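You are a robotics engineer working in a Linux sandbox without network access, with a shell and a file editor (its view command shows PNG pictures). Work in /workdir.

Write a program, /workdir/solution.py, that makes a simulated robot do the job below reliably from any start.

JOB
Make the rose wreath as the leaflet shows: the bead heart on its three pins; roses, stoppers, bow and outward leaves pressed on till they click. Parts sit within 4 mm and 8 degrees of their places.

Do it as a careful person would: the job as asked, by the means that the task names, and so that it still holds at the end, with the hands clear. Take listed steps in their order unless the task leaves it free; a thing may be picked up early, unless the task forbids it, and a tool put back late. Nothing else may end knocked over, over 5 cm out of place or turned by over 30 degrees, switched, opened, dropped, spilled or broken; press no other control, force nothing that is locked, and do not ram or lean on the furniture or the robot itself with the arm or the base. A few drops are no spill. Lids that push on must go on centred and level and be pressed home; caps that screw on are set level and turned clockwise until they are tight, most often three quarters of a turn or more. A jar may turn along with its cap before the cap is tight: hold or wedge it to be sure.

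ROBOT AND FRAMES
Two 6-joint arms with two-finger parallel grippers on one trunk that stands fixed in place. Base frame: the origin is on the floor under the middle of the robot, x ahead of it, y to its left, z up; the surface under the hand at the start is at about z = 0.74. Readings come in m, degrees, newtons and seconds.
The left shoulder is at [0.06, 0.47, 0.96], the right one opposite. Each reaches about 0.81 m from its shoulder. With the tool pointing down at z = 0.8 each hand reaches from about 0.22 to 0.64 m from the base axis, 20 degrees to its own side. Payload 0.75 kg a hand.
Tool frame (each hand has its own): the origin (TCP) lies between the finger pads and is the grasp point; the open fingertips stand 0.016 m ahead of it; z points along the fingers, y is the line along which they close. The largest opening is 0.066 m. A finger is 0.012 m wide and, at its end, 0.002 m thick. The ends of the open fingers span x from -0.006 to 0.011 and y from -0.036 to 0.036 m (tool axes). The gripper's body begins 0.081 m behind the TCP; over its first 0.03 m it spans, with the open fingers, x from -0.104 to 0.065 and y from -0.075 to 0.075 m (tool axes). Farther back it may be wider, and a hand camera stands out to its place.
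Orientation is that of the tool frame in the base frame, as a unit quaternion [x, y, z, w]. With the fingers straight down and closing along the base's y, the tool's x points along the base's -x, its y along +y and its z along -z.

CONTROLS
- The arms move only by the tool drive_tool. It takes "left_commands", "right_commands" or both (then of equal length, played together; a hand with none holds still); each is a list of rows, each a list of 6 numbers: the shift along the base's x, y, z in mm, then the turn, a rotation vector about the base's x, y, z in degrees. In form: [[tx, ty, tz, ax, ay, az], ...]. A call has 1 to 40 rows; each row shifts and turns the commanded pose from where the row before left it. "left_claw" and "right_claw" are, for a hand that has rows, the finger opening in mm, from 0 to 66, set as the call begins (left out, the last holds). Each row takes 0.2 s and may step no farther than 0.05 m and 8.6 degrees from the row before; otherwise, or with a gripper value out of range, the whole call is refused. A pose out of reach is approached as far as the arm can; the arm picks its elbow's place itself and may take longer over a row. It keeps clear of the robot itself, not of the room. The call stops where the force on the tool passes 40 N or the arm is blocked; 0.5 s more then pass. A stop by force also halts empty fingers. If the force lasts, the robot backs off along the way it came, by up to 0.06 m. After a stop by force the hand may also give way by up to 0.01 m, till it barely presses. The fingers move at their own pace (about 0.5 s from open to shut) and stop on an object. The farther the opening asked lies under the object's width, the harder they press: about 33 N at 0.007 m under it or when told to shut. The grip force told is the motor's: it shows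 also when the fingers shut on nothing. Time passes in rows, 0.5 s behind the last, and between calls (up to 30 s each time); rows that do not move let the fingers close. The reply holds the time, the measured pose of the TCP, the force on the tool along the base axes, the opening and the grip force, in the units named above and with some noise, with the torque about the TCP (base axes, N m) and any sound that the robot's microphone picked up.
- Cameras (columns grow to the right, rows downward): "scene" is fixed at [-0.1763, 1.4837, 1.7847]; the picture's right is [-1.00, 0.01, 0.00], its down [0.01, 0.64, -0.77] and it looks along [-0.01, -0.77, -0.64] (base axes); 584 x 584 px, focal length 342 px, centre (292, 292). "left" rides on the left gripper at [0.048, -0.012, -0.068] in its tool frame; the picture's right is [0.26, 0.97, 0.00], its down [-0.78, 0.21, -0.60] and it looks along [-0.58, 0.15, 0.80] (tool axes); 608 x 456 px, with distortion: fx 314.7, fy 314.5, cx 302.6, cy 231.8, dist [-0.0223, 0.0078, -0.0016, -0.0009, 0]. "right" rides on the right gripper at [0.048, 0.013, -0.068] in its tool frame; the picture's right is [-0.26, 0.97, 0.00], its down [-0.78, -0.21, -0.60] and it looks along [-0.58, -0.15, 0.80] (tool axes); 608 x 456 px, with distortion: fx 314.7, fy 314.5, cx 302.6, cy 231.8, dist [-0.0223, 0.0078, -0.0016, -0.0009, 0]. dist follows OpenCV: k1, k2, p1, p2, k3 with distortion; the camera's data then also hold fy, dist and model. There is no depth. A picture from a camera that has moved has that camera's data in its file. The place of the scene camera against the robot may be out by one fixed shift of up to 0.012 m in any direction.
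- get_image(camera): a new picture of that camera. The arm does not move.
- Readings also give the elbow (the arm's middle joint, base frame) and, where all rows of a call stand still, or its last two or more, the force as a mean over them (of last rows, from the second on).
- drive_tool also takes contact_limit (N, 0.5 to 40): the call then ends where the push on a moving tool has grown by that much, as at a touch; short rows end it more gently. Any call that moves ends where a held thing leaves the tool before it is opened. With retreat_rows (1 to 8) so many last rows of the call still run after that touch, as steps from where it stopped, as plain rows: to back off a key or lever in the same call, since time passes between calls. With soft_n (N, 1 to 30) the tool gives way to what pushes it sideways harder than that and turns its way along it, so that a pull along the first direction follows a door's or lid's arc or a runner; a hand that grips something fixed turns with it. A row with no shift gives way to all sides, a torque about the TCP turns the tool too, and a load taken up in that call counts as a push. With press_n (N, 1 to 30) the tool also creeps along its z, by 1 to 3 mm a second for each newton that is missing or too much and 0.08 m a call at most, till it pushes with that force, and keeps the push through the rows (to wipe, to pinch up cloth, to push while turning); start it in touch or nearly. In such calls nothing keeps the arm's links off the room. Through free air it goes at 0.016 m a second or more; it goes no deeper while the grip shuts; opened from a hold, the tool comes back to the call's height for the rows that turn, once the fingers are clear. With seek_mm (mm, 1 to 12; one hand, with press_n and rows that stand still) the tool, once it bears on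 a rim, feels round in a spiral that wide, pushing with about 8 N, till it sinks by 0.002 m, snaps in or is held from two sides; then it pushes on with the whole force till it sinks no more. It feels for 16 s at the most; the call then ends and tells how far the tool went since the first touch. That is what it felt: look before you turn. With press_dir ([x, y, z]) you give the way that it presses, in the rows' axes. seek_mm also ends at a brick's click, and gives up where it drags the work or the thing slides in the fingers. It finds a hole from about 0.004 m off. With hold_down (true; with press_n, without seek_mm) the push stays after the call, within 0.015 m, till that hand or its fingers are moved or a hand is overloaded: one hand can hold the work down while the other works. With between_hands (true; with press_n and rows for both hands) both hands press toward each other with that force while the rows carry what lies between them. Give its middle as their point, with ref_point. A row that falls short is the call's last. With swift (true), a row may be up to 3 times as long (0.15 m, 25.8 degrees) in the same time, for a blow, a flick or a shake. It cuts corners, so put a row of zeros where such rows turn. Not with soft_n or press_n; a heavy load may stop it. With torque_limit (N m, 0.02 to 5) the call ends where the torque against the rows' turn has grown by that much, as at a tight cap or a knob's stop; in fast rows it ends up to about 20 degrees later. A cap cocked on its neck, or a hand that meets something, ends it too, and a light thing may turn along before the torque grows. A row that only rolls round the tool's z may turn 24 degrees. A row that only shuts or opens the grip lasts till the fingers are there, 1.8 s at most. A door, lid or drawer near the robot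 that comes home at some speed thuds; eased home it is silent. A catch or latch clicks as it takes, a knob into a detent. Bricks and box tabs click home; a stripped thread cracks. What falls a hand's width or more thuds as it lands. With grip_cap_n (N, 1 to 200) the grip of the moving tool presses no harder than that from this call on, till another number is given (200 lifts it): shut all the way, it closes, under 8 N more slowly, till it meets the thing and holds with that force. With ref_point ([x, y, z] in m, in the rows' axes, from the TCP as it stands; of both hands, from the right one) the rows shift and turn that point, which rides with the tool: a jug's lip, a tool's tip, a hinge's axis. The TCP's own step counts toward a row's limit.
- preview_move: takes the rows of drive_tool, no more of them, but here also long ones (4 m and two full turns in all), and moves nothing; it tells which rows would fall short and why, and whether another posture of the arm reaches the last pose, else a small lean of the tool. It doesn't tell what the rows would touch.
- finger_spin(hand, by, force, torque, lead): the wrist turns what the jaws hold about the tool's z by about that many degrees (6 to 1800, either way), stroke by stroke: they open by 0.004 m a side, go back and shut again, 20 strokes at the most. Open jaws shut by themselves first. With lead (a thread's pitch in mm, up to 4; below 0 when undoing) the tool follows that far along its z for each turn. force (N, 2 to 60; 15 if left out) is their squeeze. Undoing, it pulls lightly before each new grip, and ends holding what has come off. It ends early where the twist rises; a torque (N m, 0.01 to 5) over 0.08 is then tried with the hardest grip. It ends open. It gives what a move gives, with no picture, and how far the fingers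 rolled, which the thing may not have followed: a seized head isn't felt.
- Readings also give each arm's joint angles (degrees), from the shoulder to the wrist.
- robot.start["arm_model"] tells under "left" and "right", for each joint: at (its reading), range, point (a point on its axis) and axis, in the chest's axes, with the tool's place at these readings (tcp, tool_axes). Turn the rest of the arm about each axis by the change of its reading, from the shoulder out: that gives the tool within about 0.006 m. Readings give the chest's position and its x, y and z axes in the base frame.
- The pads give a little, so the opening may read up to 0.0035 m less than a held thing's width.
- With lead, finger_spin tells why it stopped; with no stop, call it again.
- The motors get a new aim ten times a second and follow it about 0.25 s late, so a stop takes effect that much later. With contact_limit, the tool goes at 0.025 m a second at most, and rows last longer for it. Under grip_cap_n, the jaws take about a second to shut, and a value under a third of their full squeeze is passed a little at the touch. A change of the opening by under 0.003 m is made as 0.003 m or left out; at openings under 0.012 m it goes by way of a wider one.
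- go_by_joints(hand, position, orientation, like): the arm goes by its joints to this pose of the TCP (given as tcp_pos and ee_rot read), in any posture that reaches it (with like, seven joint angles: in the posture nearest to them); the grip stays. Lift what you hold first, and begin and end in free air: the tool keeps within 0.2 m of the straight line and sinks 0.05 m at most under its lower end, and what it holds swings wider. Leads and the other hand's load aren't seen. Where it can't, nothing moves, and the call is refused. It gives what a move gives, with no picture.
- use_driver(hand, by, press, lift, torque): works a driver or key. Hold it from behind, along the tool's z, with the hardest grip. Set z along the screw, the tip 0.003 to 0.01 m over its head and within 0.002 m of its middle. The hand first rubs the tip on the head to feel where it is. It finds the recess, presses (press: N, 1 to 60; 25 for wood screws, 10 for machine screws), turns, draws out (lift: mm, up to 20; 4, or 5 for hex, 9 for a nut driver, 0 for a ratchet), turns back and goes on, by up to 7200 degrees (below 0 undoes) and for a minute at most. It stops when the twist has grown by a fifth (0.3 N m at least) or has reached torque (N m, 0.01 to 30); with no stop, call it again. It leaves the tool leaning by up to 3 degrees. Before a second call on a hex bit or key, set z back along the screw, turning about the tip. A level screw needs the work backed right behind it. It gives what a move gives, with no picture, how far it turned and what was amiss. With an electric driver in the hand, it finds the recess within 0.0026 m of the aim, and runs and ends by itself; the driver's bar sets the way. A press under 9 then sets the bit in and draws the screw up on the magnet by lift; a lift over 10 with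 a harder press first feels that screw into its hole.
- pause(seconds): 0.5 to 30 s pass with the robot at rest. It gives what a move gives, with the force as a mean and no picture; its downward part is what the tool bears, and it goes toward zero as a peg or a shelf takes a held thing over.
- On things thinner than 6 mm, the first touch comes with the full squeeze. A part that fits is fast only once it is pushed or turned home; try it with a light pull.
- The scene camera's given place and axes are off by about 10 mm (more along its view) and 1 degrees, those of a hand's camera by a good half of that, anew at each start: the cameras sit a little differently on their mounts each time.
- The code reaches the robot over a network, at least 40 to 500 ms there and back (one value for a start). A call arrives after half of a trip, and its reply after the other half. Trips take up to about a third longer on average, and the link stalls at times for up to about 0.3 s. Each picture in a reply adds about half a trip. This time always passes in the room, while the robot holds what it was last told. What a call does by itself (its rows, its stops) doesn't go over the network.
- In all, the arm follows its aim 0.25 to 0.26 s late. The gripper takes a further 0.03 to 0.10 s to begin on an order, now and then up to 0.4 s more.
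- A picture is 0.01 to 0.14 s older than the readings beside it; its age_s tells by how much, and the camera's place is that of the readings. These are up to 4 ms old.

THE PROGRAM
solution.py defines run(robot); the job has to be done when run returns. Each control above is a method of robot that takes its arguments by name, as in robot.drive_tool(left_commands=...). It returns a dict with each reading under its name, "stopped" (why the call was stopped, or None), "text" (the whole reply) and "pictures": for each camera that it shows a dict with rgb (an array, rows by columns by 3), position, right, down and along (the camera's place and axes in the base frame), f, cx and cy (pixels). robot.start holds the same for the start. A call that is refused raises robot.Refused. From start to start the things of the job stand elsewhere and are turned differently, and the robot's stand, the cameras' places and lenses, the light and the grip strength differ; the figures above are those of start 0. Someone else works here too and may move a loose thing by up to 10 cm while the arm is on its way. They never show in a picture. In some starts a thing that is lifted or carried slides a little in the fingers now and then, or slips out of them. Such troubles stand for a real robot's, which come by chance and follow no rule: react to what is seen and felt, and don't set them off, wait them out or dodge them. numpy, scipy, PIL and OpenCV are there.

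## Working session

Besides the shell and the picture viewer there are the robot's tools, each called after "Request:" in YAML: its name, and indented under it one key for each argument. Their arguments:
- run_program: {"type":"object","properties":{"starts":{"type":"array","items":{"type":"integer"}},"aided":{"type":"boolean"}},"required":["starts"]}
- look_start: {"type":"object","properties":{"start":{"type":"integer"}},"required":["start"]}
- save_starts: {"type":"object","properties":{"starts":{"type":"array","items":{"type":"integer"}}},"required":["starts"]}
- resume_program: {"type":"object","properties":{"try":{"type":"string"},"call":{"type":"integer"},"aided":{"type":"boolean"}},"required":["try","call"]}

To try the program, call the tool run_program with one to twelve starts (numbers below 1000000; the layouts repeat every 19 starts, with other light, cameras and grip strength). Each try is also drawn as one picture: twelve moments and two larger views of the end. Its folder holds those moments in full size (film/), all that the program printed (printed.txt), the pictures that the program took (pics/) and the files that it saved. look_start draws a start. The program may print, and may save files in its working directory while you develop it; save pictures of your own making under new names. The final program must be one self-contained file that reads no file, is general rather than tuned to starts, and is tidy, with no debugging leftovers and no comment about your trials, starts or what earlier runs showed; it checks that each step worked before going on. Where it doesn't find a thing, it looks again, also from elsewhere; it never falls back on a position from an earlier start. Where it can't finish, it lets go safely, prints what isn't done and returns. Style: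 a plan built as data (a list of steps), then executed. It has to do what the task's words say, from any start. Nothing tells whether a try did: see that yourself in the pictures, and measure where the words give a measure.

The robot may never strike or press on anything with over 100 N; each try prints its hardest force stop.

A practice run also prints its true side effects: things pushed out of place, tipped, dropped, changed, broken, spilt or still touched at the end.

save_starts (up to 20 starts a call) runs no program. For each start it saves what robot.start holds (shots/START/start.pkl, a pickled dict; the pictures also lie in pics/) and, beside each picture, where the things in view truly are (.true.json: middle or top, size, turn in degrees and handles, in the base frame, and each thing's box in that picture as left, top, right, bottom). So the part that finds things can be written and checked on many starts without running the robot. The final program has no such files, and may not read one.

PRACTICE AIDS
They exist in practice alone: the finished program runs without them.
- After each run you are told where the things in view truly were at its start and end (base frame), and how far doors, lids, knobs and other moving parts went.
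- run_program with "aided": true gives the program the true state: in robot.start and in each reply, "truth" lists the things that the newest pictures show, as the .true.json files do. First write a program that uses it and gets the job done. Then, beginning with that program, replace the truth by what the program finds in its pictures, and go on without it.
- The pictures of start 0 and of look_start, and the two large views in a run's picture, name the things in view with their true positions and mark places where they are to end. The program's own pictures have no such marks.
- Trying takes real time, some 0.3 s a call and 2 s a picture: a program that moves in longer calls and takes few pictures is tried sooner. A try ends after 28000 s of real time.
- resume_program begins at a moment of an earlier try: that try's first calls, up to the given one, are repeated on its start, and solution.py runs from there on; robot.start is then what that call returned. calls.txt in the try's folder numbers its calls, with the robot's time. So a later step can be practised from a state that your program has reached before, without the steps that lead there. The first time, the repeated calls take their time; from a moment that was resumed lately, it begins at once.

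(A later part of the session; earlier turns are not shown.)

```bash
cd /workdir && cat src/d_calib.py src/e_shapes.py src/f_find.py
```

```text
# ---------------------------------------------------------------- the form and the calibration on it

def mirrored(*pairs):
    return [(x / 1000, s * y / 1000) for x, y in pairs for s in ((1, -1) if y else (1,))]


# The form's own frame: on the bench, x from the heart's tip toward its notch.
RED_PEGS = mirrored((30, 27))
CREAM_PEGS = mirrored((82, 36), (-61, 0))
PINK_PEGS = mirrored((78, 91), (27, 80), (-19, 28))
LEAF_PEGS = mirrored((140.7, 97.9), (39.3, 150.1))
BOW_PEG = (-0.126, 0.0)
PINS = mirrored((123, 0), (-46, 85))
PAD, RIM = 0.024, 0.023
ROSE_PEG_TOP, RIM_PEG_TOP, PIN_TOP = 0.044, 0.038, 0.041
GREEN_PEGS = ([(*p, PAD, ROSE_PEG_TOP) for p in RED_PEGS + CREAM_PEGS + PINK_PEGS]
              + [(*p, RIM, RIM_PEG_TOP) for p in LEAF_PEGS + [BOW_PEG]])
PEG_MIDDLES = np.array([(x, y, (foot + top) / 2 - 0.0006) for x, y, foot, top in GREEN_PEGS])
PEG_SHAPES = np.array([np.vstack([circle(0.0025, foot, 12), circle(0.0025, top - 0.0035, 12), circle(0.001, top, 12)])
                       + (x, y, 0) for x, y, foot, top in GREEN_PEGS])
ERROR_SPREAD = np.r_[[0.006] * 3, [0.008] * 3, 0.02, 0.008, 0.008, 0.05, 0.05, 0.05, [0.004] * 3, 0.003, 0.003, 0.001]


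def green_spots(view):
    """Small dark green spots on a lighter ground, as rows of column, row and area."""
    smooth = blur(view.rgb, 0.8)
    red = smooth[..., 0]
    ground = cv2.morphologyEx(red, cv2.MORPH_CLOSE, disc(23))
    count, labels, boxes, middles = cv2.connectedComponentsWithStats(((red < 0.62 * ground) & (ground > 45)).astype(np.uint8))
    spots = []
    for i in range(1, count):
        x, y, w, h, area = boxes[i]
        if not 12 < area < 1200 or max(w, h) > 75 or not view.inside(np.array([[x, y], [x + w, y + h]]), 1).all():
            continue
        own = labels[y:y + h, x:x + w] == i
        r, g, b = smooth[y:y + h, x:x + w][own].mean(0)
        if g > 0.85 * r and b < 0.9 * g and area > 0.8 * cv2.contourArea(hull(np.argwhere(own))):
            spots.append((*middles[i], area))
    return np.reshape(spots, (-1, 3))


def guess_form(view):
    """The form's pose by the pattern of its pegs, and how many of them agree."""
    spots = green_spots(view)
    found = view.on_plane(spots[:, :2], TABLE + PEG_MIDDLES[0, 2]) @ [1, 1j, 0] if len(spots) else []
    pegs = PEG_MIDDLES @ [1, 1j, 0]
    best, pose = 0, None
    first, second = np.array(list(itertools.permutations(range(11), 2))).T
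    for a, b in itertools.combinations(found, 2):
        if not 0.04 < abs(b - a) < 0.13:
            continue
        turns = (b - a) / (pegs[second] - pegs[first])
        for turn, i in zip(turns, first):
            if abs(abs(turn) - 1) < 0.12:
                placed = a + (pegs - pegs[i]) * turn
                score = np.exp(-(abs(placed[:, None] - found).min(1) / 0.007) ** 2).sum()
                if score > best:
                    origin = a - pegs[i] * turn
                    best, pose = score, level(origin.real, origin.imag, TABLE, np.angle(turn))
    return pose, best


def match_pegs(view, form, slack):
    """Note in the view which pegs it shows and where their middles are. Slack is in pixels. Returns their number."""
    blobs = green_spots(view)
    if len(blobs) < 3:
        return 0
    points, spots = apply(form, PEG_MIDDLES), blobs[:, :2]
    pixels = view.project(points)
    shifts = (spots[:, None] - pixels).reshape(-1, 2)
    shifts = np.vstack([shifts[norm(shifts, axis=1) < slack], [0, 0]])
    gaps = norm(pixels[None, :, None] + shifts[:, None, None] - spots, axis=3).min(2)
    pixels = pixels + shifts[np.exp(-(gaps / min(9, slack)) ** 2).sum(1).argmax()]
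    camera = view.camera
    for limit in (12, 7, 3):
        gaps = norm(pixels[:, None] - spots, axis=2)
        seen = np.flatnonzero(gaps.min(1) < min(limit, slack))
        own = gaps.argmin(1)[seen]
        if len(seen) < 3:
            return 0
        fit = least_squares(lambda v: np.r_[(view.project(points[seen], view.camera @ twist(v)) - spots[own]).ravel(),
                                            v / np.repeat([0.01, 0.05], 3)], np.zeros(6), loss="soft_l1")
        camera = view.camera @ twist(fit.x)
        pixels = view.project(points, camera)
    whole, middles = [], []
    for peg, spot in zip(seen, blobs[own]):
        m = cv2.moments(hull(view.project(apply(form, PEG_SHAPES[peg]), camera)))
        if 0.7 < spot[2] / m["m00"] < 1.45:
            whole.append(peg)
            middles.append(spot[:2] + pixels[peg] - np.array([m["m10"], m["m01"]]) / m["m00"])
    view.pegs, view.peg_pixels = np.array(whole, int), np.reshape(middles, (-1, 2))
    return len(whole)


def adjust(arms, views, form):
    """Fit both arms' errors and the form's pose to the pegs seen in the views. Returns that pose and the misfit."""
    def unpack(x):
        for i, arm in enumerate(arms):
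            arm.set_errors(x[3 + 18 * i:21 + 18 * i] * ERROR_SPREAD)
        for view in views:
            view.refresh()
        return form @ level(x[0] * 0.02, x[1] * 0.02, 0, x[2] * 0.1)

    def misfit(x):
        points = apply(unpack(x), PEG_MIDDLES)
        gaps = [(v.project(points[v.pegs]) - v.peg_pixels) / np.where(v.pegs < 11, 0.7, 1.5)[:, None] for v in views]
        return np.r_[np.concatenate(gaps).ravel(), x[:3] * 0.1, x[3:]]

    start = np.concatenate([np.zeros(3)] + [arm.errors / ERROR_SPREAD for arm in arms])
    fit = least_squares(misfit, start, loss="soft_l1", f_scale=1.5, ftol=1e-4)
    return unpack(fit.x), 0.7 * np.median(abs(fit.fun[:-len(start)]))
# ---------------------------------------------------------------- shapes
# A shape is a list of convex pieces, each given by its corners. A part's frame lies at the mouth of its socket.

def corners(text):
    """Lists of points from millimetres: points are parted by commas, lists by semicolons."""
    return [np.array([point.split() for point in piece.split(",")], float) / 1000 for piece in text.split(";")]


def lathe(*rings):
    return np.vstack([circle(radius / 1000, z / 1000, 16) for radius, z in rings])


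def both_sides(*pieces):
    return [piece * (1, side, 1) for piece in pieces for side in (1, -1)]


def squashed(pieces, across, ratio):
    """The shape as the fingers flatten it along a direction."""
    return [piece + np.outer(piece @ across, across) * (ratio - 1) for piece in pieces]


PETALS = corners("""
    19.3 18.7 22.1, 12 24.1 22.7, 6.6 28.8 21.9, 2.9 29.7 22.9, -1.4 28.1 25.2, -6.6 22.6 26.3;
    17 -20.1 26.6, 23.1 -16.2 23.7, 25.7 -14 24.2, 27.6 -11.3 26.2, 27.8 -7.2 27.3, 25 -1.4 26.9;
    -2.7 -20.8 29, 5.1 -20.8 35.2, 10.1 -23.7 28, 14 -23 28, 19.2 -18.6 25.9, 18.9 -14 27.7;
    -23.1 -1.3 27, -21.4 -7.5 29.4, -19.2 -12.2 29.3, -21.3 -15.4 20.6, -18.9 -18.5 22.2, -11.8 -20.5 22.4;
    -6.2 24.7 29.9, -12.1 25.7 26.3, -16.5 23.9 24.9, -16.8 16.5 32.4, -20.9 13.5 26.9, -24.2 7.1 28.6;
    -20.1 14.9 27.1, -23.2 9.9 27.5, -24.6 5.2 30.6, -24.6 0.3 22.5, -22.3 -5.6 27.1, -20.9 -11.6 27.1;
    21.3 -10.4 33, 22.1 -9.3 33.1, 26.8 -0.8 29.7, 27.1 2.4 28.9, 25.5 5.2 29.3, 21.7 10.7 27.5;
    20.2 6 29.6, 22.1 9.6 27.8, 18.3 20.2 22.2, 17.2 17.9 27.4, 10.1 20.1 33.9, 6.6 21.7 30.6;
    -18.9 -14.8 27, -14.8 -21.5 29.7, -12.4 -23.5 31.3, -8.6 -24 32.1, -3.4 -22.7 33, 2 -20.3 32.7;
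    -11.4 17.6 35.9, -17.1 18.8 30.2, -23.2 10.1 26.9, -25 3.2 30.6, -19 -1.1 33.4, -17.1 -7.1 31.6;
    -1.6 -17.7 35.8, 3.9 -22.3 31.6, 10.9 -22.9 31, 15.3 -16.8 35.9, 17.9 -12.2 35.6, 16.8 -5.9 36.2;
    12 17.6 37.3, 6.6 20.4 32.6, -0.6 21.6 32.7, -9.6 25.5 28.4, -12.5 19.9 32.6, -12.4 13.1 34.8""")
BLOOM = [lathe((16.2, 11.8), (21, 22)), lathe((10, 30), (15.6, 38), (8.3, 41))]
ROSE = [np.vstack([petal, petal.mean(0) * (0.3, 0.3, 0) + (0, 0, 0.014)]) for petal in PETALS] + BLOOM
CALYX, MOUTH = [lathe((10.5, 0), (14.5, 9))], [lathe((2, 0), (2, 0.5))]
STOPPER = [lathe((6.6, 0), (9, 4), (9, 16), (6.6, 20))]
SPRIG = [lathe((8, 0), (8, 16.4), (5.1, 19))] + corners("""
    4.8 2.6 4.5, 8.3 13.6 6.4, 13.7 20.8 9.5, 22.1 25 8, 31 25.3 6, 41.6 22.8 5.6, 47.6 19.2 3, 45.1 13.6 5.6,
    37.9 6.2 8.9, 29.6 1.1 11.5, 21.5 -2.5 6.3, 13.3 -2.8 6;
    4.4 -2.8 4.4, 13.4 3.1 5.9, 21.7 3.9 6, 32.4 3.9 9, 40.2 -3.1 5.8, 45.8 -12.1 5.3, 47.6 -19.3 2.9, 41.3 -21.7 5.8,
    29.3 -21.4 9.5, 21.2 -19.4 8.1, 14.5 -16.1 6.6, 9 -11.1 4.2""")
BOW = [lathe((8.8, 0), (8.8, 17.9), (5.9, 20.7))] + both_sides(*corners("""
    3.6 6 9.9, -3.5 5.8 7.9, 8.1 41.9 10.6, -12.3 40.7 5.3, 10.9 40.1 15.5, -15.8 41.3 14.2, 7.2 22.6 13.3,
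    -9.5 24.2 15.4;
    -5 1 4, -3.1 5.7 3.7, -39.9 30.2 3.5, -35.3 18.8 5.8;
    -5.1 -1.4 5.3, -3 4 4, -36.8 19.4 4.7, -46.3 11.1 2.5"""))
BEAD_LINE, = corners("""
    -103.6 0, -94.9 11.7, -84 22.2, -73.2 32.6, -62.4 42.9, -51.5 53.4, -40.6 63.8, -29.7 74.2, -18.8 84.7, -8 95,
    2.9 105.5, 14.2 115.5, 26.8 123.5, 40.9 128.5, 55.6 130.7, 70.6 129.6, 84.9 125.2, 98.1 118.1, 109.4 108.1,
    118.4 96.2, 124.8 82.7, 127.9 68, 127.9 53.1, 125 38.2, 118.7 24.5, 109.8 12.5, 102.4 0""")
BEAD_MIDDLES = np.array([(x, y, 0.009) for x, y in np.vstack([BEAD_LINE, BEAD_LINE[-2:0:-1] * (1, -1)])])
BEAD = lathe(*[(7.2 * np.cos(a), 7.2 * np.sin(a)) for a in rad([-72, -36, 0, 36, 72])])
BEADS = [BEAD + middle for middle in BEAD_MIDDLES]
FORM_LINE, = corners("""
    -141 0, -136.1 7.2, -88.9 51.9, -43.5 96, 5.5 142.9, 15 151.4, 34.1 162.2, 59.8 168.4, 89.7 166.1, 117.9 154,
    138.9 134.8, 152.1 112.9, 159.1 85.8, 157.3 56.8, 150.4 40.1, 138.3 11, 133.7 0""")
FORM = both_sides(np.array([(x, y, z) for z in (0.0062, 0.0206) for x, y in FORM_LINE]))

# How a thing looks: its shape, the ranges of its tints, the mix of red, green and blue in which it stands out,
# the height of its widest level, in how many turns it is looked for, and the tilts at which it can come to rest.
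Look = namedtuple("Look", "pieces warm green mix plane turns tilts", defaults=[(0, 180)])
LOOKS = {
    "red rose": Look(ROSE, (1.0, 9), (-9, -0.55), (1, -1, 0), 0.028, 1, (0, 62, 180)),
    "cream rose": Look(ROSE, (0.3, 0.95), (-0.03, 0.19), (1, 0, -1), 0.028, 1, (0, 62, 180)),
    "pink rose": Look(ROSE, (0.26, 1.05), (-0.3, -0.035), (1, -0.3, -0.7), 0.028, 1, (0, 62, 180)),
    "stopper": Look(STOPPER, (0.9, 9), (-9, -0.5), (1, -1, 0), 0.011, 1, (0, 90, 180)),
    "leaf sprig": Look(SPRIG, (0.38, 9), (0.2, 9), (-0.4, 1, -0.6), 0.008, 24),
    "bow": Look(BOW, (0.45, 0.9), (-0.52, -0.27), (1, -1, 0), 0.007, 36),
    "bead heart": Look(BEADS, (0.2, 0.6), (-0.06, 0.09), (1, 0, -0.6), 0.009, 120),
    "form": Look(FORM, (0.28, 9), (-9, 9), (1, 0, -1), 0.018, 72),
}


# ---------------------------------------------------------------- finding things

CELL = 0.002
Fit = namedtuple("Fit", "pose quality seen")
ON_BENCH = np.array([0.01, 0.01, 1e-5, 1e-4, 1e-4, 0.3])


class Area:
    """A rectangle of the bench, as a grid of cells: rows along x, columns along y."""

    def __init__(self, low, high):
        self.low = np.array(low[:2], float)
        self.points = np.stack(np.meshgrid(*[np.arange(a, b, CELL) for a, b in zip(self.low, high)], indexing="ij"), -1)

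    @classmethod
    def around(cls, pos, reach):
        return cls(pos[:2] - reach, pos[:2] + reach)

    def plan(self, views, images, height):
        """The images of the views laid on a level plane: their sum, and how many show each cell."""
        total, count = np.zeros((2, *self.points.shape[:2]), np.float32)
        for view, image in zip(views, images):
            eye = view.camera[:3, 3]
            reach = 1.6 * (eye[2] - TABLE - height)
            (i, k), (j, m) = self.cells([eye - reach, eye + reach])
            if i < k and j < m:
                points = self.points[i:k + 1, j:m + 1]
                pixels = view.project(np.dstack([points, np.full(points.shape[:2], TABLE + height)]))
                seen = view.inside(pixels) & (sample(view.hidden, pixels) == 0) & (norm(points - eye[:2], axis=2) < reach)
                total[i:k + 1, j:m + 1] += sample(image, pixels) * seen
                count[i:k + 1, j:m + 1] += seen
        return total, count

    def cells(self, points):
        index = np.round((np.asarray(points)[..., :2] - self.low) / CELL).astype(int)
        return tuple(np.moveaxis(np.clip(index, 0, np.array(self.points.shape[:2]) - 1), -1, 0))


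def footprint(pieces, yaw):
    half = int(max(norm(piece[:, :2], axis=1).max() for piece in pieces) / CELL) + 8
    mask = np.zeros((2 * half + 1,) * 2, np.uint8)
    for piece in pieces:
        cells = hull((piece @ rot_z(yaw).T)[:, 1::-1] / CELL + half)
        cv2.fillConvexPoly(mask, np.round(cells * 16).astype(np.int32), 1, shift=4)
    return mask


@functools.cache
def stencils(kind):
    """For each turn of a thing, weights that add up its footprint and take off a band around it."""
    look, result = LOOKS[kind], []
    for yaw in np.arange(look.turns) * 2 * np.pi / look.turns:
        inner = footprint(look.pieces, yaw)
        band = cv2.dilate(inner, disc(13)) - cv2.dilate(inner, disc(3))
        result.append((yaw, (inner / inner.sum() - band / band.sum()).astype(np.float32)))
    return result


def best_matches(area, evidence, patterns, least):
    """Poses at which one of the patterns matches the evidence best, with their scores, the best first."""
    if evidence.max() <= 0:
        return []
    score, yaws = np.full(evidence.shape, -1.0, np.float32), np.zeros(evidence.shape)
    for yaw, pattern in patterns:
        match = cv2.filter2D(evidence.astype(np.float32), -1, pattern, borderType=cv2.BORDER_CONSTANT)
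        yaws[match > score] = yaw
        score = np.maximum(score, match)
    peaks = np.argwhere((score > least) & (score == cv2.dilate(score, disc(15))))
    found = [(score[i, j], level(*area.points[i, j], TABLE, yaws[i, j])) for i, j in peaks]
    return sorted(found, key=lambda match: -match[0])


def spot(views, kind, area, least, lift=0.0):
    """Rough poses of upright things of this kind, by colour and footprint."""
    look = LOOKS[kind]
    total, count = area.plan(views, [view.tinted(look.warm, look.green) - 0.5 for view in views], look.plane + lift)
    return [(score, raised(pose, lift)) for score, pose in best_matches(area, total / np.maximum(count, 1), stencils(kind), least)]


def resting(kind, rot):
    """The pose in which a part with this turn touches the plane z = 0, with its middle over the origin."""
    pieces = LOOKS[kind].pieces
    points = np.vstack(CALYX + BLOOM if pieces is ROSE else pieces) @ rot.T
    return frame(rot, -np.r_[points.mean(0)[:2], points[:, 2].min()])


def socket_marks(view, kind):
    """The shape by which a part's socket end is told, and for each pixel of a view how much it looks like that."""
    if LOOKS[kind].pieces is ROSE:
        return CALYX, 4 * view.tinted((0.1, 9), (0.19, 9)) - 2
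    bright = blur(view.rgb, 0.7).max(2)
    dark = np.float32(bright < 0.6 * cv2.morphologyEx(bright, cv2.MORPH_CLOSE, disc(15)))
    return MOUTH, 40 * cv2.dilate(dark, disc(5)) - 20


def lying(views, kind, point):
    """How a part rests near a point of a level surface, upright or not, and how well its colours bear that out."""
    look, results = LOOKS[kind], []
    middle, shifts = point + (0, 0, look.plane), Area.around(np.zeros(2), 0.044).points @ np.eye(2, 3)
    layers = [(view, view.project(middle + shifts) - view.project(middle), 2 * view.tinted(look.warm, look.green) - 1,
               *socket_marks(view, kind)) for view in views]
    for tilt in look.tilts:
        for yaw in rad(np.arange(0, 360, 10 if look.turns > 1 or tilt % 180 else 360)):
            pose = level(*point, yaw) @ resting(kind, rot_x(rad(tilt)))
            score, area = np.zeros(shifts.shape[:2]), 1e-9
            for view, moves, coloured, socket, marked in layers:
                body, end = view.cover(look.pieces, pose), view.cover(socket, pose)
                if apply(inv(pose), view.camera[:3, 3])[2] > 0:
                    end &= 1 - body
                scale = norm(view.camera[:3, 3] - middle) ** 2
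                area += body.sum() * scale
                for mask, evidence in ((body & (1 - end), coloured), (end, marked)):
                    x, y, w, h = cv2.boundingRect(mask)
                    if w:
                        stamp = np.float32(mask[y:y + h, x:x + w])
                        score += sample(cv2.filter2D(evidence * (1 - view.hidden), -1, stamp, anchor=(0, 0)), moves + (x, y)) * scale
            results.append((score.max(), area, shifted(pose, shifts.reshape(-1, 3)[score.argmax()])))
    score, area, pose = max(results, key=lambda result: result[0])
    return pose, score / area


class Sight:
    """A shape as one view shows it. It finds the edges of the picture next to the shape's outline."""

    def __init__(self, view, pieces, mix, hidden=0, weight=1.0):
        self.view, self.pieces, self.weight = view, pieces, weight
        self.image = blur(view.rgb @ np.float32(mix), 0.7)
        self.hidden = view.hidden | hidden

    def outline(self, pose):
        """Points of the outline that are in sight, with their pixels and normals."""
        view, points, normals = self.view, [], []
        mask = np.zeros(self.image.shape, np.uint8)
        for piece in self.pieces:
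            pixels = view.project(apply(pose, piece))
            a = cv2.convexHull(pixels.astype(np.float32), returnPoints=False)[:, 0]
            b = np.roll(a, -1)
            cv2.fillConvexPoly(mask, np.round(pixels[a] * 16).astype(np.int32), 1, shift=4)
            edges = pixels[b] - pixels[a]
            lengths = norm(edges, axis=1)
            ends = np.cumsum(lengths)
            along = np.arange(1.5, ends[-1], max(3, ends[-1] / 400))
            i = np.searchsorted(ends, along)
            share = ((ends[i] - along) / lengths[i])[:, None]
            points.append(piece[a[i]] * share + piece[b[i]] * (1 - share))
            normals.append(edges[i, ::-1] * (1, -1) / lengths[i, None])
        points, normals = apply(pose, np.vstack(points)), np.vstack(normals)
        pixels = view.project(points)
        seen = view.inside(pixels, 6) & (sample(mask, pixels + 2.2 * normals) == 0)
        seen &= sample(self.hidden, pixels + 3 * normals) + sample(self.hidden, pixels - 3 * normals) == 0
        return points[seen], pixels[seen], normals[seen]

    def gaps(self, pixels, normals, reach):
        """How far outward the picture's edge lies from each pixel, and whether there is one within reach."""
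        steps = np.arange(-reach - 2, reach + 2.1, 0.5)
        profile = sample(self.image, pixels[:, None] + steps[:, None] * normals[:, None])
        fall, steps = profile[:, :-4] - profile[:, 4:], steps[2:-2]
        best = (fall * np.exp(-0.5 * (steps / reach) ** 2)).argmax(1)
        top = fall[np.arange(len(fall)), best]
        weights = np.clip(fall - 0.5 * top[:, None], 0, None) * (abs(steps - steps[best, None]) <= 2.5)
        return weights @ steps / (weights.sum(1) + 1e-9), (top > 3.5) & (abs(steps[best]) < reach)


def fit(sights, pose, spread=ON_BENCH, reaches=(12, 8, 5, 3, 3), pivot=None):
    """Move a pose till the outlines lie on the pictures' edges.

    Spread tells how far it is likely to be off along and about the axes of the pivot (its own frame if none)."""
    pivot = pose if pivot is None else pivot
    rest, x = inv(pivot) @ pose, np.zeros(6)
    for reach in reaches:
        rows, misses, hits = [np.eye(6)], [-x], []
        for sight in sights:
            points, pixels, normals = sight.outline(pose)
            gaps, found = sight.gaps(pixels, normals, reach)
            slopes = np.stack([((sight.view.project(points + d * 1e-5) - pixels) * normals).sum(1) * 1e5
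                               for d in pivot[:3, :3].T], 1)
            levers = (points - pivot[:3, 3]) @ pivot[:3, :3] - x[:3] * spread[:3]
            weights = found * sight.weight / 2 / np.hypot(1, gaps / (0.25 * reach + 0.3))
            rows.append(np.c_[slopes, np.cross(levers, slopes)] * spread * weights[:, None])
            misses.append(gaps * weights)
            hits.append(found * np.exp(-0.5 * (gaps / 1.6) ** 2))
        x = x + np.linalg.lstsq(np.vstack(rows), np.concatenate(misses), rcond=None)[0]
        pose = pivot @ twist(x * spread) @ rest
    hits = np.concatenate(hits)
    return Fit(pose, hits.sum() / (len(hits) + 2), len(hits))


def fit_turned(sights, pose, spread=ON_BENCH):
    """Like fit, for a shape whose turn about its axis is unknown."""
    pose = fit(sights, pose, spread * (1, 1, 1, 1, 1, 1e-3), (16, 12, 12)).pose
    tries = [fit(sights, pose @ level(0, 0, 0, yaw), spread, (8, 4)) for yaw in rad(np.arange(0, 360, 18))]
    tries.sort(key=lambda result: -result.quality)
    return max((fit(sights, result.pose, spread, (6, 4, 3)) for result in tries[:3]), key=lambda result: result.quality)


def texture(view):
    grey = np.log(blur(view.rgb.sum(2), 1.0) + 20)
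    detail = grey - blur(grey, 5)
    return np.clip(128 + 50 * detail / np.sqrt(blur(detail ** 2, 7) + 0.02 ** 2), 0, 255).astype(np.uint8)


def follow_texture(before, pieces, grip, now, spread, pivot):
    """Where a held part is in the tool's frame now, by how its markings have moved since the view before."""
    mask = cv2.erode(before.cover(pieces, before.tool @ grip) & (1 - before.fingers), disc(15))
    images = texture(before), texture(now)
    old = cv2.goodFeaturesToTrack(images[0], 90, 0.02, 7, mask=mask, blockSize=7)
    if old is None or len(old) < 12:
        return Fit(grip, 0.0, 0)
    new, found, _ = cv2.calcOpticalFlowPyrLK(*images, old, None, winSize=(19, 19), maxLevel=2)
    to_part = inv(before.tool @ grip)
    eye, rays = apply(to_part, before.camera[:3, 3]), before.rays(old[:, 0]) @ to_part[:3, :3].T
    faces = ConvexHull(np.vstack(pieces)).equations
    slopes = rays @ faces[:, :3].T
    depths = np.where(slopes < 0, -(faces[:, :3] @ eye + faces[:, 3]) / np.minimum(slopes, -1e-9), 0).max(1) + 0.002
    points = apply(inv(pivot) @ grip, eye + rays * depths[:, None])

    def misses(x):
        return (now.project(apply(now.tool @ pivot @ twist(x * spread), points)) - new[:, 0]) * found

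    x = np.zeros(6)
    for scale in (6.0, 1.0):
        x = least_squares(lambda x: np.r_[misses(x).ravel() / 1.5, x], x, loss="cauchy", f_scale=scale).x
    return Fit(pivot @ twist(x * spread) @ inv(pivot) @ grip, np.mean((norm(misses(x), axis=1) < 1.5) & (found[:, 0] > 0)), len(old))
```

```bash
cd /workdir && cat src/g_room.py src/h_bench.py
```

```text
# ---------------------------------------------------------------- room for the hand, and ways to hold a part

BENCH = Area((0.1, -0.62), (0.86, 0.8))
PINCH = np.array([0.0025, 0, 0.010])
HOVER = 0.055
LEANS = (-25, -10, 0, 8, 16, 22, 27, 32, 37, 42, 48)
DECK_EDGE, DECK_TOP = 0.18, 0.84
LEAFLET_WIDTH, LEAFLET_HEIGHT, LEAFLET_LEAN = 0.42, 0.27, rad(30)
FORM_POSTS = [(x, y, radius, 0.018) for radius, places in [
    (0.091, mirrored((70, 77))), (0.075, mirrored((15, 45))), (0.07, mirrored((-40, 0))), (0.039, mirrored((-88, 0))),
    (0.017, mirrored((-122, 0)))] for x, y in places]

# How a part is handled: its bulk as upright posts (x, y, radius, top), the width and height of the place where it
# is pinched, the opening to come down with, and the hand's best heading against the part (none if it is round).
Grasp = namedtuple("Grasp", "posts width height opening heading")
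ROSE_GRASP = Grasp([(0, 0, 0.0225, 0.04)], 0.045, 0.026, 0.06, None)
GRASPS = {
    "red rose": ROSE_GRASP, "cream rose": ROSE_GRASP, "pink rose": ROSE_GRASP,
    "stopper": Grasp([(0, 0, 0.009, 0.02)], 0.018, 0.014, 0.033, None),
    "leaf sprig": Grasp([(0, 0, 0.008, 0.019)] + [(x, y, 0.013, 0.011) for x, y in mirrored((20, 10), (35, 12))],
                        0.016, 0.012, 0.034, 0),
    "bow": Grasp([(0, 0, 0.009, 0.02)] + [(x, y, 0.013, 0.012) for x, y in mirrored((0, 18), (0, 32), (-28, 13))],
                 0.018, 0.013, 0.034, 90),
    "bead heart": Grasp([(x, y, *size) for x, y, _ in BEAD_MIDDLES for size in ((0.0072, 0.011), (0.005, 0.015))]
                        + [(x, y, 0.0077, 0.003) for x, y in PINS], 0.015, 0.0098, 0.03, None),
}


def box(xs, ys, zs):
    return np.array(list(itertools.product(xs, ys, zs))) / 1000


@functools.cache
def hand_points(side, opening):
    """Points on the outside of a hand, in the tool's frame."""
    tip, root = FINGER[:4], FINGER[4:8]
    levels = [tip + (root - tip) * share for share in (0, 0.08, 0.18, 0.27, 0.36, 0.46, 0.58, 0.75, 1)]
    finger = np.vstack(levels + [(level[1] + level[3]) / 2 for level in levels]) + (0, opening / 2, 0)
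    lens = 13 if side == "right" else -13
    return np.vstack([finger, finger * (1, -1, 1), box((-28, 0, 28), (-75, -50, -25, 0, 25, 50, 75), (-81,)),
                      box((-30, 30), (-75, 0, 75), (-125,)), box((35, 65), (lens - 18, lens, lens + 18), (-68, -100)),
                      box((-104, -80, -55), (-30, 0, 30), (-95, -150))])


def hand_shape(side, opening):
    """A hand as convex pieces: its two fingers, and all that lies behind them."""
    points = hand_points(side, opening)
    fingers = [(FINGER + (0, opening / 2, 0)) * (1, way, 1) for way in (1, -1)]
    return fingers + [np.vstack([points[points[:, 2] < -0.06], box((-30, 30), (-45, 45), (-55, -230))])]


def posts_at(posts, pose):
    return [(*apply(pose, (x, y, 0))[:2], radius, pose[2, 3] - TABLE + top) for x, y, radius, top in posts]


class Obstacles:
    """Upright posts and the leaning leaflet. For each level it holds the distance to the nearest post."""

    STEP, LEVELS, FAR = 0.002, 36, 0.03

    def __init__(self, posts, leaflet):
        self.leaflet = leaflet
        self.field = np.full((self.LEVELS, *BENCH.points.shape[:2]), self.FAR, np.float32)
        for x, y, radius, top in posts:
            (i, k), (j, m) = BENCH.cells(np.array([x, y]) + np.array([[-1], [1]]) * (radius + self.FAR))
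            gap = norm(BENCH.points[i:k, j:m] - (x, y), axis=2) - radius
            own = self.field[:min(int(top / self.STEP) + 1, self.LEVELS - 1), i:k, j:m]
            np.minimum(own, gap, out=own)

    def clearance(self, poses, points):
        """For each pose, the least distance of these points of it from any obstacle."""
        x, y, z = np.moveaxis(poses[..., :3, :3] @ points.T + poses[..., :3, 3:], -2, 0)
        levels = np.clip(np.floor((z - TABLE) / self.STEP), 0, self.LEVELS - 1)
        gaps = map_coordinates(self.field, [levels, (x - BENCH.low[0]) / CELL, (y - BENCH.low[1]) / CELL], order=1, mode="nearest")
        gaps = np.minimum(gaps, 3 * (z - TABLE))
        if self.leaflet is not None:
            x, y, z = np.moveaxis(apply(inv(self.leaflet), np.stack([x, y, z], -1)), -1, 0)
            ahead = z * np.sin(LEAFLET_LEAN) - x * np.cos(LEAFLET_LEAN)
            gaps = np.minimum(gaps, np.max([ahead, abs(y) - LEAFLET_WIDTH / 2, z - LEAFLET_HEIGHT], 0) - 0.006)
        return gaps.min(-1)


def deck_clearance(told_poses, points):
    """The room to the front of the robot's own deck, from which the arms keep off."""
    x, _, z = np.moveaxis(told_poses[..., :3, :3] @ points.T + told_poses[..., :3, 3:], -2, 0)
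    return np.maximum(x - DECK_EDGE, z - DECK_TOP).min(-1)


def hover(tools):
    """The poses above these and back along the fingers, from which their grasp points are in good view."""
    return frame(tools[..., :3, :3], tools[..., :3, 3] + HOVER * ((0, 0, 1) - tools[..., :3, 2] * (1, 1, 0)))


def pinching(point, heading, lean, roll=0.0):
    return tool_pose(point, heading, lean, roll) @ frame(pos=-PINCH)


@functools.cache
def holds(kind):
    """The tool's poses in the part's frame by which it may be held, and what speaks against each."""
    grasp, ways = GRASPS[kind], []
    if kind == "bead heart":
        for before, (x, y, _), after in zip(np.roll(BEAD_MIDDLES, 1, 0), BEAD_MIDDLES, np.roll(BEAD_MIDDLES, -1, 0)):
            along = (after - before) / norm(after - before)
            lever = abs((BEAD_MIDDLES.mean(0) - (x, y, 0)) @ along)
            if lever < 0.045 and norm(after - before) > 0.028:
                ways += [(pinching((x, y, grasp.height), np.arctan2(way * along[1], way * along[0]), rad(lean), rad(roll)),
                          (lever / 0.03) ** 2 + (lean / 15) ** 2 + (roll / 10) ** 2)
                         for way in (1, -1) for lean in (-10, 0, 10) for roll in (-14, -7, 0, 7, 14)]
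    else:
        for heading in [0] if is_round(kind) else range(0, 360, 15):
            askew = 0 if is_round(kind) else abs((heading - grasp.heading + 90) % 180 - 90)
            ways += [(pinching((0, 0, grasp.height + 0.0025 * (askew > 20)), rad(heading), rad(lean)),
                      ((lean - 4) / 18) ** 2 + min(askew / 15, 2.5) ** 2) for lean in LEANS]
    return np.array([pose for pose, _ in ways]), np.array([cost for _, cost in ways])


def is_round(kind):
    return GRASPS[kind].heading is None and kind != "bead heart"


def turns(count):
    return np.array([level(0, 0, 0, yaw) for yaw in np.arange(count) * 2 * np.pi / count])


def effort(arm, tools, opening, obstacles):
    """What speaks against working at each of these tool poses: joints near their ends, a twisted forearm, little room."""
    margin = np.minimum(arm.margin(tools), arm.margin(hover(tools)))
    joints, points = arm.joints_for(tools), hand_points(arm.side, opening)
    cost = (joints[..., 3] / rad(22)) ** 2 + 3 * np.clip(1 - margin / rad(18), 0, 1) ** 2
    cost += 10 * np.clip(1 - margin / rad(4), 0, 1) ** 2
    cost[(margin < 0) | (cost > 16)] = np.inf
    able = np.isfinite(cost)
    for some in np.array_split(np.argwhere(able), able.sum() // 2000 + 1):
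        some = tuple(some.T)
        for gaps, least in ((obstacles.clearance(tools[some], points), -0.007),
                            (deck_clearance(arm.forward(joints[some]), points), 0.0)):
            cost[some] += np.where(gaps > least, (np.clip(0.008 - gaps, 0, 1) / 0.0033) ** 2, np.inf)
    return cost


# ---------------------------------------------------------------- what stands on the bench

STOCK = {"red rose": 2, "cream rose": 3, "pink rose": 6, "bead heart": 1, "leaf sprig": 4, "bow": 1, "stopper": 3}
CALIBRATION_VIEWS = [(0, 0, 0.26, 0), (50, -5, 0.24, 0), (90, 0, 0.28, 0), (25, 22, 0.2, 0.05), (0, 35, 0.2, 0),
                     (-25, 22, 0.2, -0.05), (-90, 0, 0.28, 0), (-50, -5, 0.24, 0), (0, -20, 0.22, 0), (20, 5, 0.18, -0.05)]
SURVEY_VIEWS = {"right": [(0.45, -0.13, 5), (0.45, -0.36, 5), (0.23, -0.36, 0), (0.23, -0.12, 0)],
                "left": [(0.46, 0.2, 5), (0.48, 0.5, 5), (0.23, 0.5, 0), (0.23, 0.22, 0)]}
SAFE_HEIGHT = TABLE + 0.105


def home_for(form):
    """Where the form is to be kept: where it stands, but with room for the bow's tails in front of the robot's deck."""
    return shifted(form, (max(DECK_EDGE + 0.055 - apply(form, (*BOW_PEG, 0))[0], 0), 0, 0))


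class Part:
    def __init__(self, kind, pose):
        self.kind, self.pose, self.look, self.grasp = kind, pose, LOOKS[kind], GRASPS[kind]
        self.slot = None

    @property
    def middle(self):
        return apply(self.pose, np.mean(self.grasp.posts, 0)[:3] * (1, 1, 0))


class Bench:
    """The two arms and what their cameras have found."""

    def __init__(self, robot):
        self.robot = robot
        self.arms = [Arm(robot, side) for side in HANDS]
        self.form = self.form_home = self.leaflet = self.bare = None
        self.parts, self.clutter = [], []
        self.busy, self.doubts, self.surveys = set(self.arms), [], 0

    @property
    def placed(self):
        return [part for part in self.parts if part.slot is not None]

    # -- moving about

    def obstacles(self, without=None):
        posts = list(self.clutter)
        if self.form is not None:
            posts += posts_at(FORM_POSTS + [(x, y, 0.0025, top) for x, y, _, top in GREEN_PEGS]
                              + [(x, y, 0.002, PIN_TOP) for x, y in PINS], self.form)
        for part in self.others(without):
            posts += posts_at(part.grasp.posts, self.place_of(part))
        return Obstacles(posts, self.leaflet)

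    def travel(self, arm, pose, hang=0.02, **options):
        """Take the tool up, across and down to a pose. Hang is how far a load reaches below the tool."""
        for other in self.busy - {arm}:
            self.park(other)
        self.busy.add(arm)
        here, lowest = arm.pose, SAFE_HEIGHT + hang - 0.02
        first, last = (arm.eased(raised(m, lowest - m[2, 3])) if m[2, 3] < lowest else m for m in (here, pose))
        if norm(pose[:2, 3] - here[:2, 3]) < 0.012 and norm(turn_between(here, pose)) < rad(12):
            path = arm.line(here, pose, 0.02)
        else:
            path = arm.line(here, first, 0.03) + self.crossing(arm, first, last) + arm.line(last, pose, 0.025)
        if arm.follow(path, **options):
            raise Trouble(f"the {arm.side} arm was stopped on its way")

    def crossing(self, arm, first, last):
        """A swing from one pose to another, drawn in toward the shoulder where the leaflet is in the way."""
        q0, q1 = arm.joints_for(first), arm.joints_for(last)
        n = int(max(norm(last[:3, 3] - first[:3, 3]) / 0.035, abs(q1 - q0).max() / rad(8))) + 1
        obstacles, shares = Obstacles([], self.leaflet), np.arange(1, n + 1) / n
        for inward in (0, 0.04, 0.08, 0.12):
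            poses = np.array([arm.pose_at(q0 + (q1 - q0) * t) for t in shares])
            poses[:, 2, 3] = first[2, 3] + (last[2, 3] - first[2, 3]) * shares
            outward = poses[:, :2, 3] - arm.shoulder[:2]
            poses[:, :2, 3] -= outward / norm(outward, axis=1)[:, None] * (inward * np.sin(np.pi * shares))[:, None]
            if n < 3 or obstacles.clearance(poses[:-1], hand_points(arm.side, 0.066)).min() > 0.008:
                break
        return [*arm.joints_for(arm.eased(poses[:-1])), q1]

    def park(self, arm):
        side = np.sign(arm.shoulder[1])
        self.busy = {arm}
        self.travel(arm, tool_pose((0.3, 0.42 * side, 0.98), rad(-12) * side, 0))
        self.busy = set()

    def view_from(self, arm, point, turn=0, lean=0, distance=0.24, aside=0, shoot=True):
        """Take a picture of a point from about this far; turn and lean are in degrees. None if out of reach."""
        pose = tool_pose((0, 0, 0), arm.bearing(point) + rad(turn), rad(lean))
        camera = pose @ arm.mount
        pose[:3, 3] = point + pose[:3, 1] * aside - camera[:3, :3] @ (0, -0.22, 0.975) * distance - camera[:3, 3]
        pose[2, 3] = max(pose[2, 3], SAFE_HEIGHT)
        obstacles = Obstacles([], self.leaflet)
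        for back in np.arange(0, 0.25, 0.01):
            there = shifted(pose, rot_z(arm.bearing(point)) @ (-back, 0, 0))
            if arm.margin(there) > 0.2 and obstacles.clearance(there, hand_points(arm.side, 0.066)) > 0.01:
                self.travel(arm, there, rest=3, claw=0.066)
                return arm.look() if shoot else None
        return None

    # -- the form

    def calibrate(self):
        """Look at the form's pegs from many sides, to learn how each arm and its camera truly stand."""
        guesses = [guess_form(View(arm, self.robot.start["pictures"][arm.side])) for arm in self.arms]
        for arm, (x, y, lean) in [(arm, place) for arm in self.arms for place in SURVEY_VIEWS[arm.side][::-1]]:
            if max(score for _, score in guesses) >= 6:
                break
            self.travel(arm, tool_pose((x, y / 2, 1.03), 0, rad(lean)), rest=3)
            guesses.append(guess_form(arm.look()))
        form, score = max(guesses, key=lambda guess: guess[1])
        say("form guess", score, len(guesses))  #dbg
        if score < 4:
            raise Trouble("the heart form was not found")
        views = []
        for arm in self.arms:
            for number, way in enumerate(CALIBRATION_VIEWS):
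                view = self.view_from(arm, apply(form, (0.02, 0, 0.03)), *way)
                if view is not None and match_pegs(view, form, 70) >= 6:
                    views.append(view)
                if views and number in (0, 2, len(CALIBRATION_VIEWS) - 1):
                    form, misfit = adjust(self.arms, views, form)
            say("calib", arm.side, len(views), misfit, arm.errors[:3] * 1e3, np.degrees(arm.errors[3:12]))  #dbg
            if sum(view.arm is arm for view in views) < 4 or misfit > 0.6:
                raise Trouble(f"the {arm.side} camera could not be calibrated")
        self.form, self.form_home = form, home_for(form)
        note("calib", errors=[a.errors for a in self.arms], form=form)  #dbg

    def place_of(self, part):
        return part.pose if part.slot is None else self.form @ part.slot

    def others(self, part):
        return [other for other in self.parts if other is not part]

    def cover(self, view, parts):
        """Mask of what these parts cover in a view."""
        mask = np.zeros_like(view.fingers)
        for part in parts:
            mask |= view.cover(part.look.pieces, self.place_of(part))
        return cv2.dilate(mask, disc(5))

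    def locate_form(self, views, slot, without=None):
        """Take up the form's place anew, from its outline and its free pegs, above all the one at this slot."""
        taken = [part.slot[:2, 3] for part in self.placed]
        free = [peg for peg, middle in zip(PEG_SHAPES, PEG_MIDDLES) if all(norm(middle[:2] - spot) > 0.005 for spot in taken)]
        own = [peg for peg in free if norm(peg.mean(0)[:2] - slot[:2, 3]) < 0.005]
        outlines, pegs = [], []
        for view in views:
            hidden = self.cover(view, self.others(without))
            outlines.append(Sight(view, FORM, LOOKS["form"].mix, hidden, 0.3))
            pegs += [Sight(view, some, (-1, 0, 0), hidden, weight) for some, weight in ((free, 1), (own, 2)) if some]
        spread = np.array([0.003, 0.003, 1e-5, 1e-4, 1e-4, 0.01])
        for shift in [(0, 0, 0), *circle(0.011, n=6)]:
            rough = fit(outlines, shifted(self.form, shift), spread, (20, 12), self.form @ slot)
            result = fit(outlines + pegs, rough.pose, spread, (8, 5, 3, 3), rough.pose @ slot)
            say("   form", (result.pose @ slot - self.form @ slot)[:2, 3] * 1e3, np.degrees(yaw_of(result.pose)), "q", result.quality, result.seen)  #dbg
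            if result.quality > 0.6:
                self.form = result.pose
                return True
        return False

    def find_form(self, views):
        """Find the form again, even if it has been moved far."""
        if not self.locate_form(views, np.eye(4)):
            for _, pose in spot(views, "form", Area.around(self.form[:3, 3], 0.35), 0.3)[:1]:
                self.form = fit([Sight(view, FORM, LOOKS["form"].mix) for view in views], pose, reaches=(16, 12, 8)).pose
                self.locate_form(views, np.eye(4))
        if norm((self.form - self.form_home)[:3, 3]) > 0.045:
            self.form_home = home_for(self.form)

    # -- the loose parts

    def survey(self):
        """Look over the whole bench, and list the loose parts and whatever else is in the way."""
        views, aside = [], (0, 0.04, -0.04)[self.surveys % 3]
        self.surveys += 1
        for arm in self.arms[::-1]:
            for x, y, lean in SURVEY_VIEWS[arm.side]:
                pose = tool_pose((x, y + aside * np.sign(y), 1.03), rad(-12) * np.sign(y), rad(lean))
                self.travel(arm, pose, rest=3, claw=0.066)
                note("survey")  #dbg
                views.append(arm.look())
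        self.find_form(views)
        self.parts = self.placed
        for view in views:
            view.hide(self.cover(view, self.placed))
        for kind, count in STOCK.items():
            for part in self.ranked(views, kind):
                if sum(other.kind == kind for other in self.parts) < count and self.is_new(part):
                    self.parts.append(part)
        self.map_clutter(views)
        say("survey", {k: [(p.pose[:2, 3] * 1e3).round().tolist() for p in self.parts if p.kind == k and p.slot is None] for k in STOCK}, self.leaflet[:2, 3], len(self.clutter))  #dbg

    def ranked(self, views, kind):
        """The candidates of a kind. Those off the work mat, or that failed a near look before, come last."""
        own_mat = BENCH.plan(views, [view.tinted((-0.2, 0.14), (-0.08, 0.08)) - 0.5 for view in views], 0)[0] > 0
        own_mat = cv2.morphologyEx(own_mat.astype(np.uint8), cv2.MORPH_OPEN, disc(15))
        away = cv2.distanceTransform(1 - own_mat, cv2.DIST_L2, 5) * CELL

        def doubt(part):
            failures = sum(other.kind == kind and norm(other.middle - part.middle) < 0.015 for other in self.doubts)
            return failures + (away[BENCH.cells(part.middle)] > 0.07)

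        return sorted(self.candidates(views, kind, BENCH, 0.6), key=doubt)

    def is_new(self, part, without=None):
        return all(norm(part.middle - other.middle) > 0.022 + 0.012 * ("rose" in other.kind) for other in self.parts
                   if other is not without and other.slot is None and (other.kind == "bead heart") == (part.kind == "bead heart"))

    def candidates(self, views, kind, area, least):
        """Upright parts of a kind that stand free of the form, the likeliest first."""
        look, found = LOOKS[kind], []
        for group in [views] if kind == "bead heart" else [[view] for view in views]:
            matches = spot(group, kind, area, least * (0.7 if kind == "bead heart" else 1))
            sights = [Sight(view, look.pieces, look.mix) for view in group] if matches else []
            for score, pose in matches:
                if look.turns > 1:
                    pose, quality, _ = fit(sights, pose, reaches=(12, 6, 4))
                    score *= quality
                if score > 0.6 * least and cv2.pointPolygonTest(hull(np.vstack(FORM)[:, :2] * 0.93), apply(inv(self.form), pose[:3, 3])[:2], False) < 0:
                    found.append((score, Part(kind, pose)))
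        return [part for _, part in sorted(found, key=lambda match: -match[0])]

    def map_clutter(self, views):
        """Map the bare mat. The leaflet is told by its long front edge; other unknown things count as obstacles."""
        mats = [view.tinted((-9, 0.14), (-0.08, 0.3)) for view in views]
        total, count = BENCH.plan(views, mats, 0)
        self.bare = cv2.morphologyEx((total > 0.5).astype(np.uint8), cv2.MORPH_OPEN, disc(3))
        strip, patterns = box((0, 24), (-500 * LEAFLET_WIDTH, 500 * LEAFLET_WIDTH), (0,)), []
        for yaw in rad(np.arange(-24, 25, 2)):
            inner = footprint([strip], yaw)
            band = cv2.dilate(inner | footprint([strip - (0.024, 0, 0)], yaw), np.ones((1, 17))) - inner
            patterns.append((yaw, (inner / inner.sum() - band / band.sum()).astype(np.float32)))
        matches = best_matches(BENCH, (0.5 - self.bare) * (count > 0), patterns, 0.5)
        self.leaflet = next((pose for _, pose in matches if self.form[0, 3] < pose[0, 3] < BENCH.points[-1, 0, 0] - 0.1), None)
        known = [cv2.dilate(self.cover(view, self.parts) | view.cover(FORM, self.form), disc(13)) for view in views]
        strange = BENCH.plan(views, [(1 - mat) * (1 - mask) for mat, mask in zip(mats, known)], 0)[0]
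        ground = cv2.morphologyEx(1 - self.bare, cv2.MORPH_OPEN, np.ones((65, 65)))
        clutter = cv2.erode(((strange > count - 0.5) & (count > 0) & (ground == 0)).astype(np.uint8), disc(5))
        self.clutter = [(x, y, 0.007, 0.05) for x, y in BENCH.points[::4, ::4][clutter[::4, ::4] > 0]]
```

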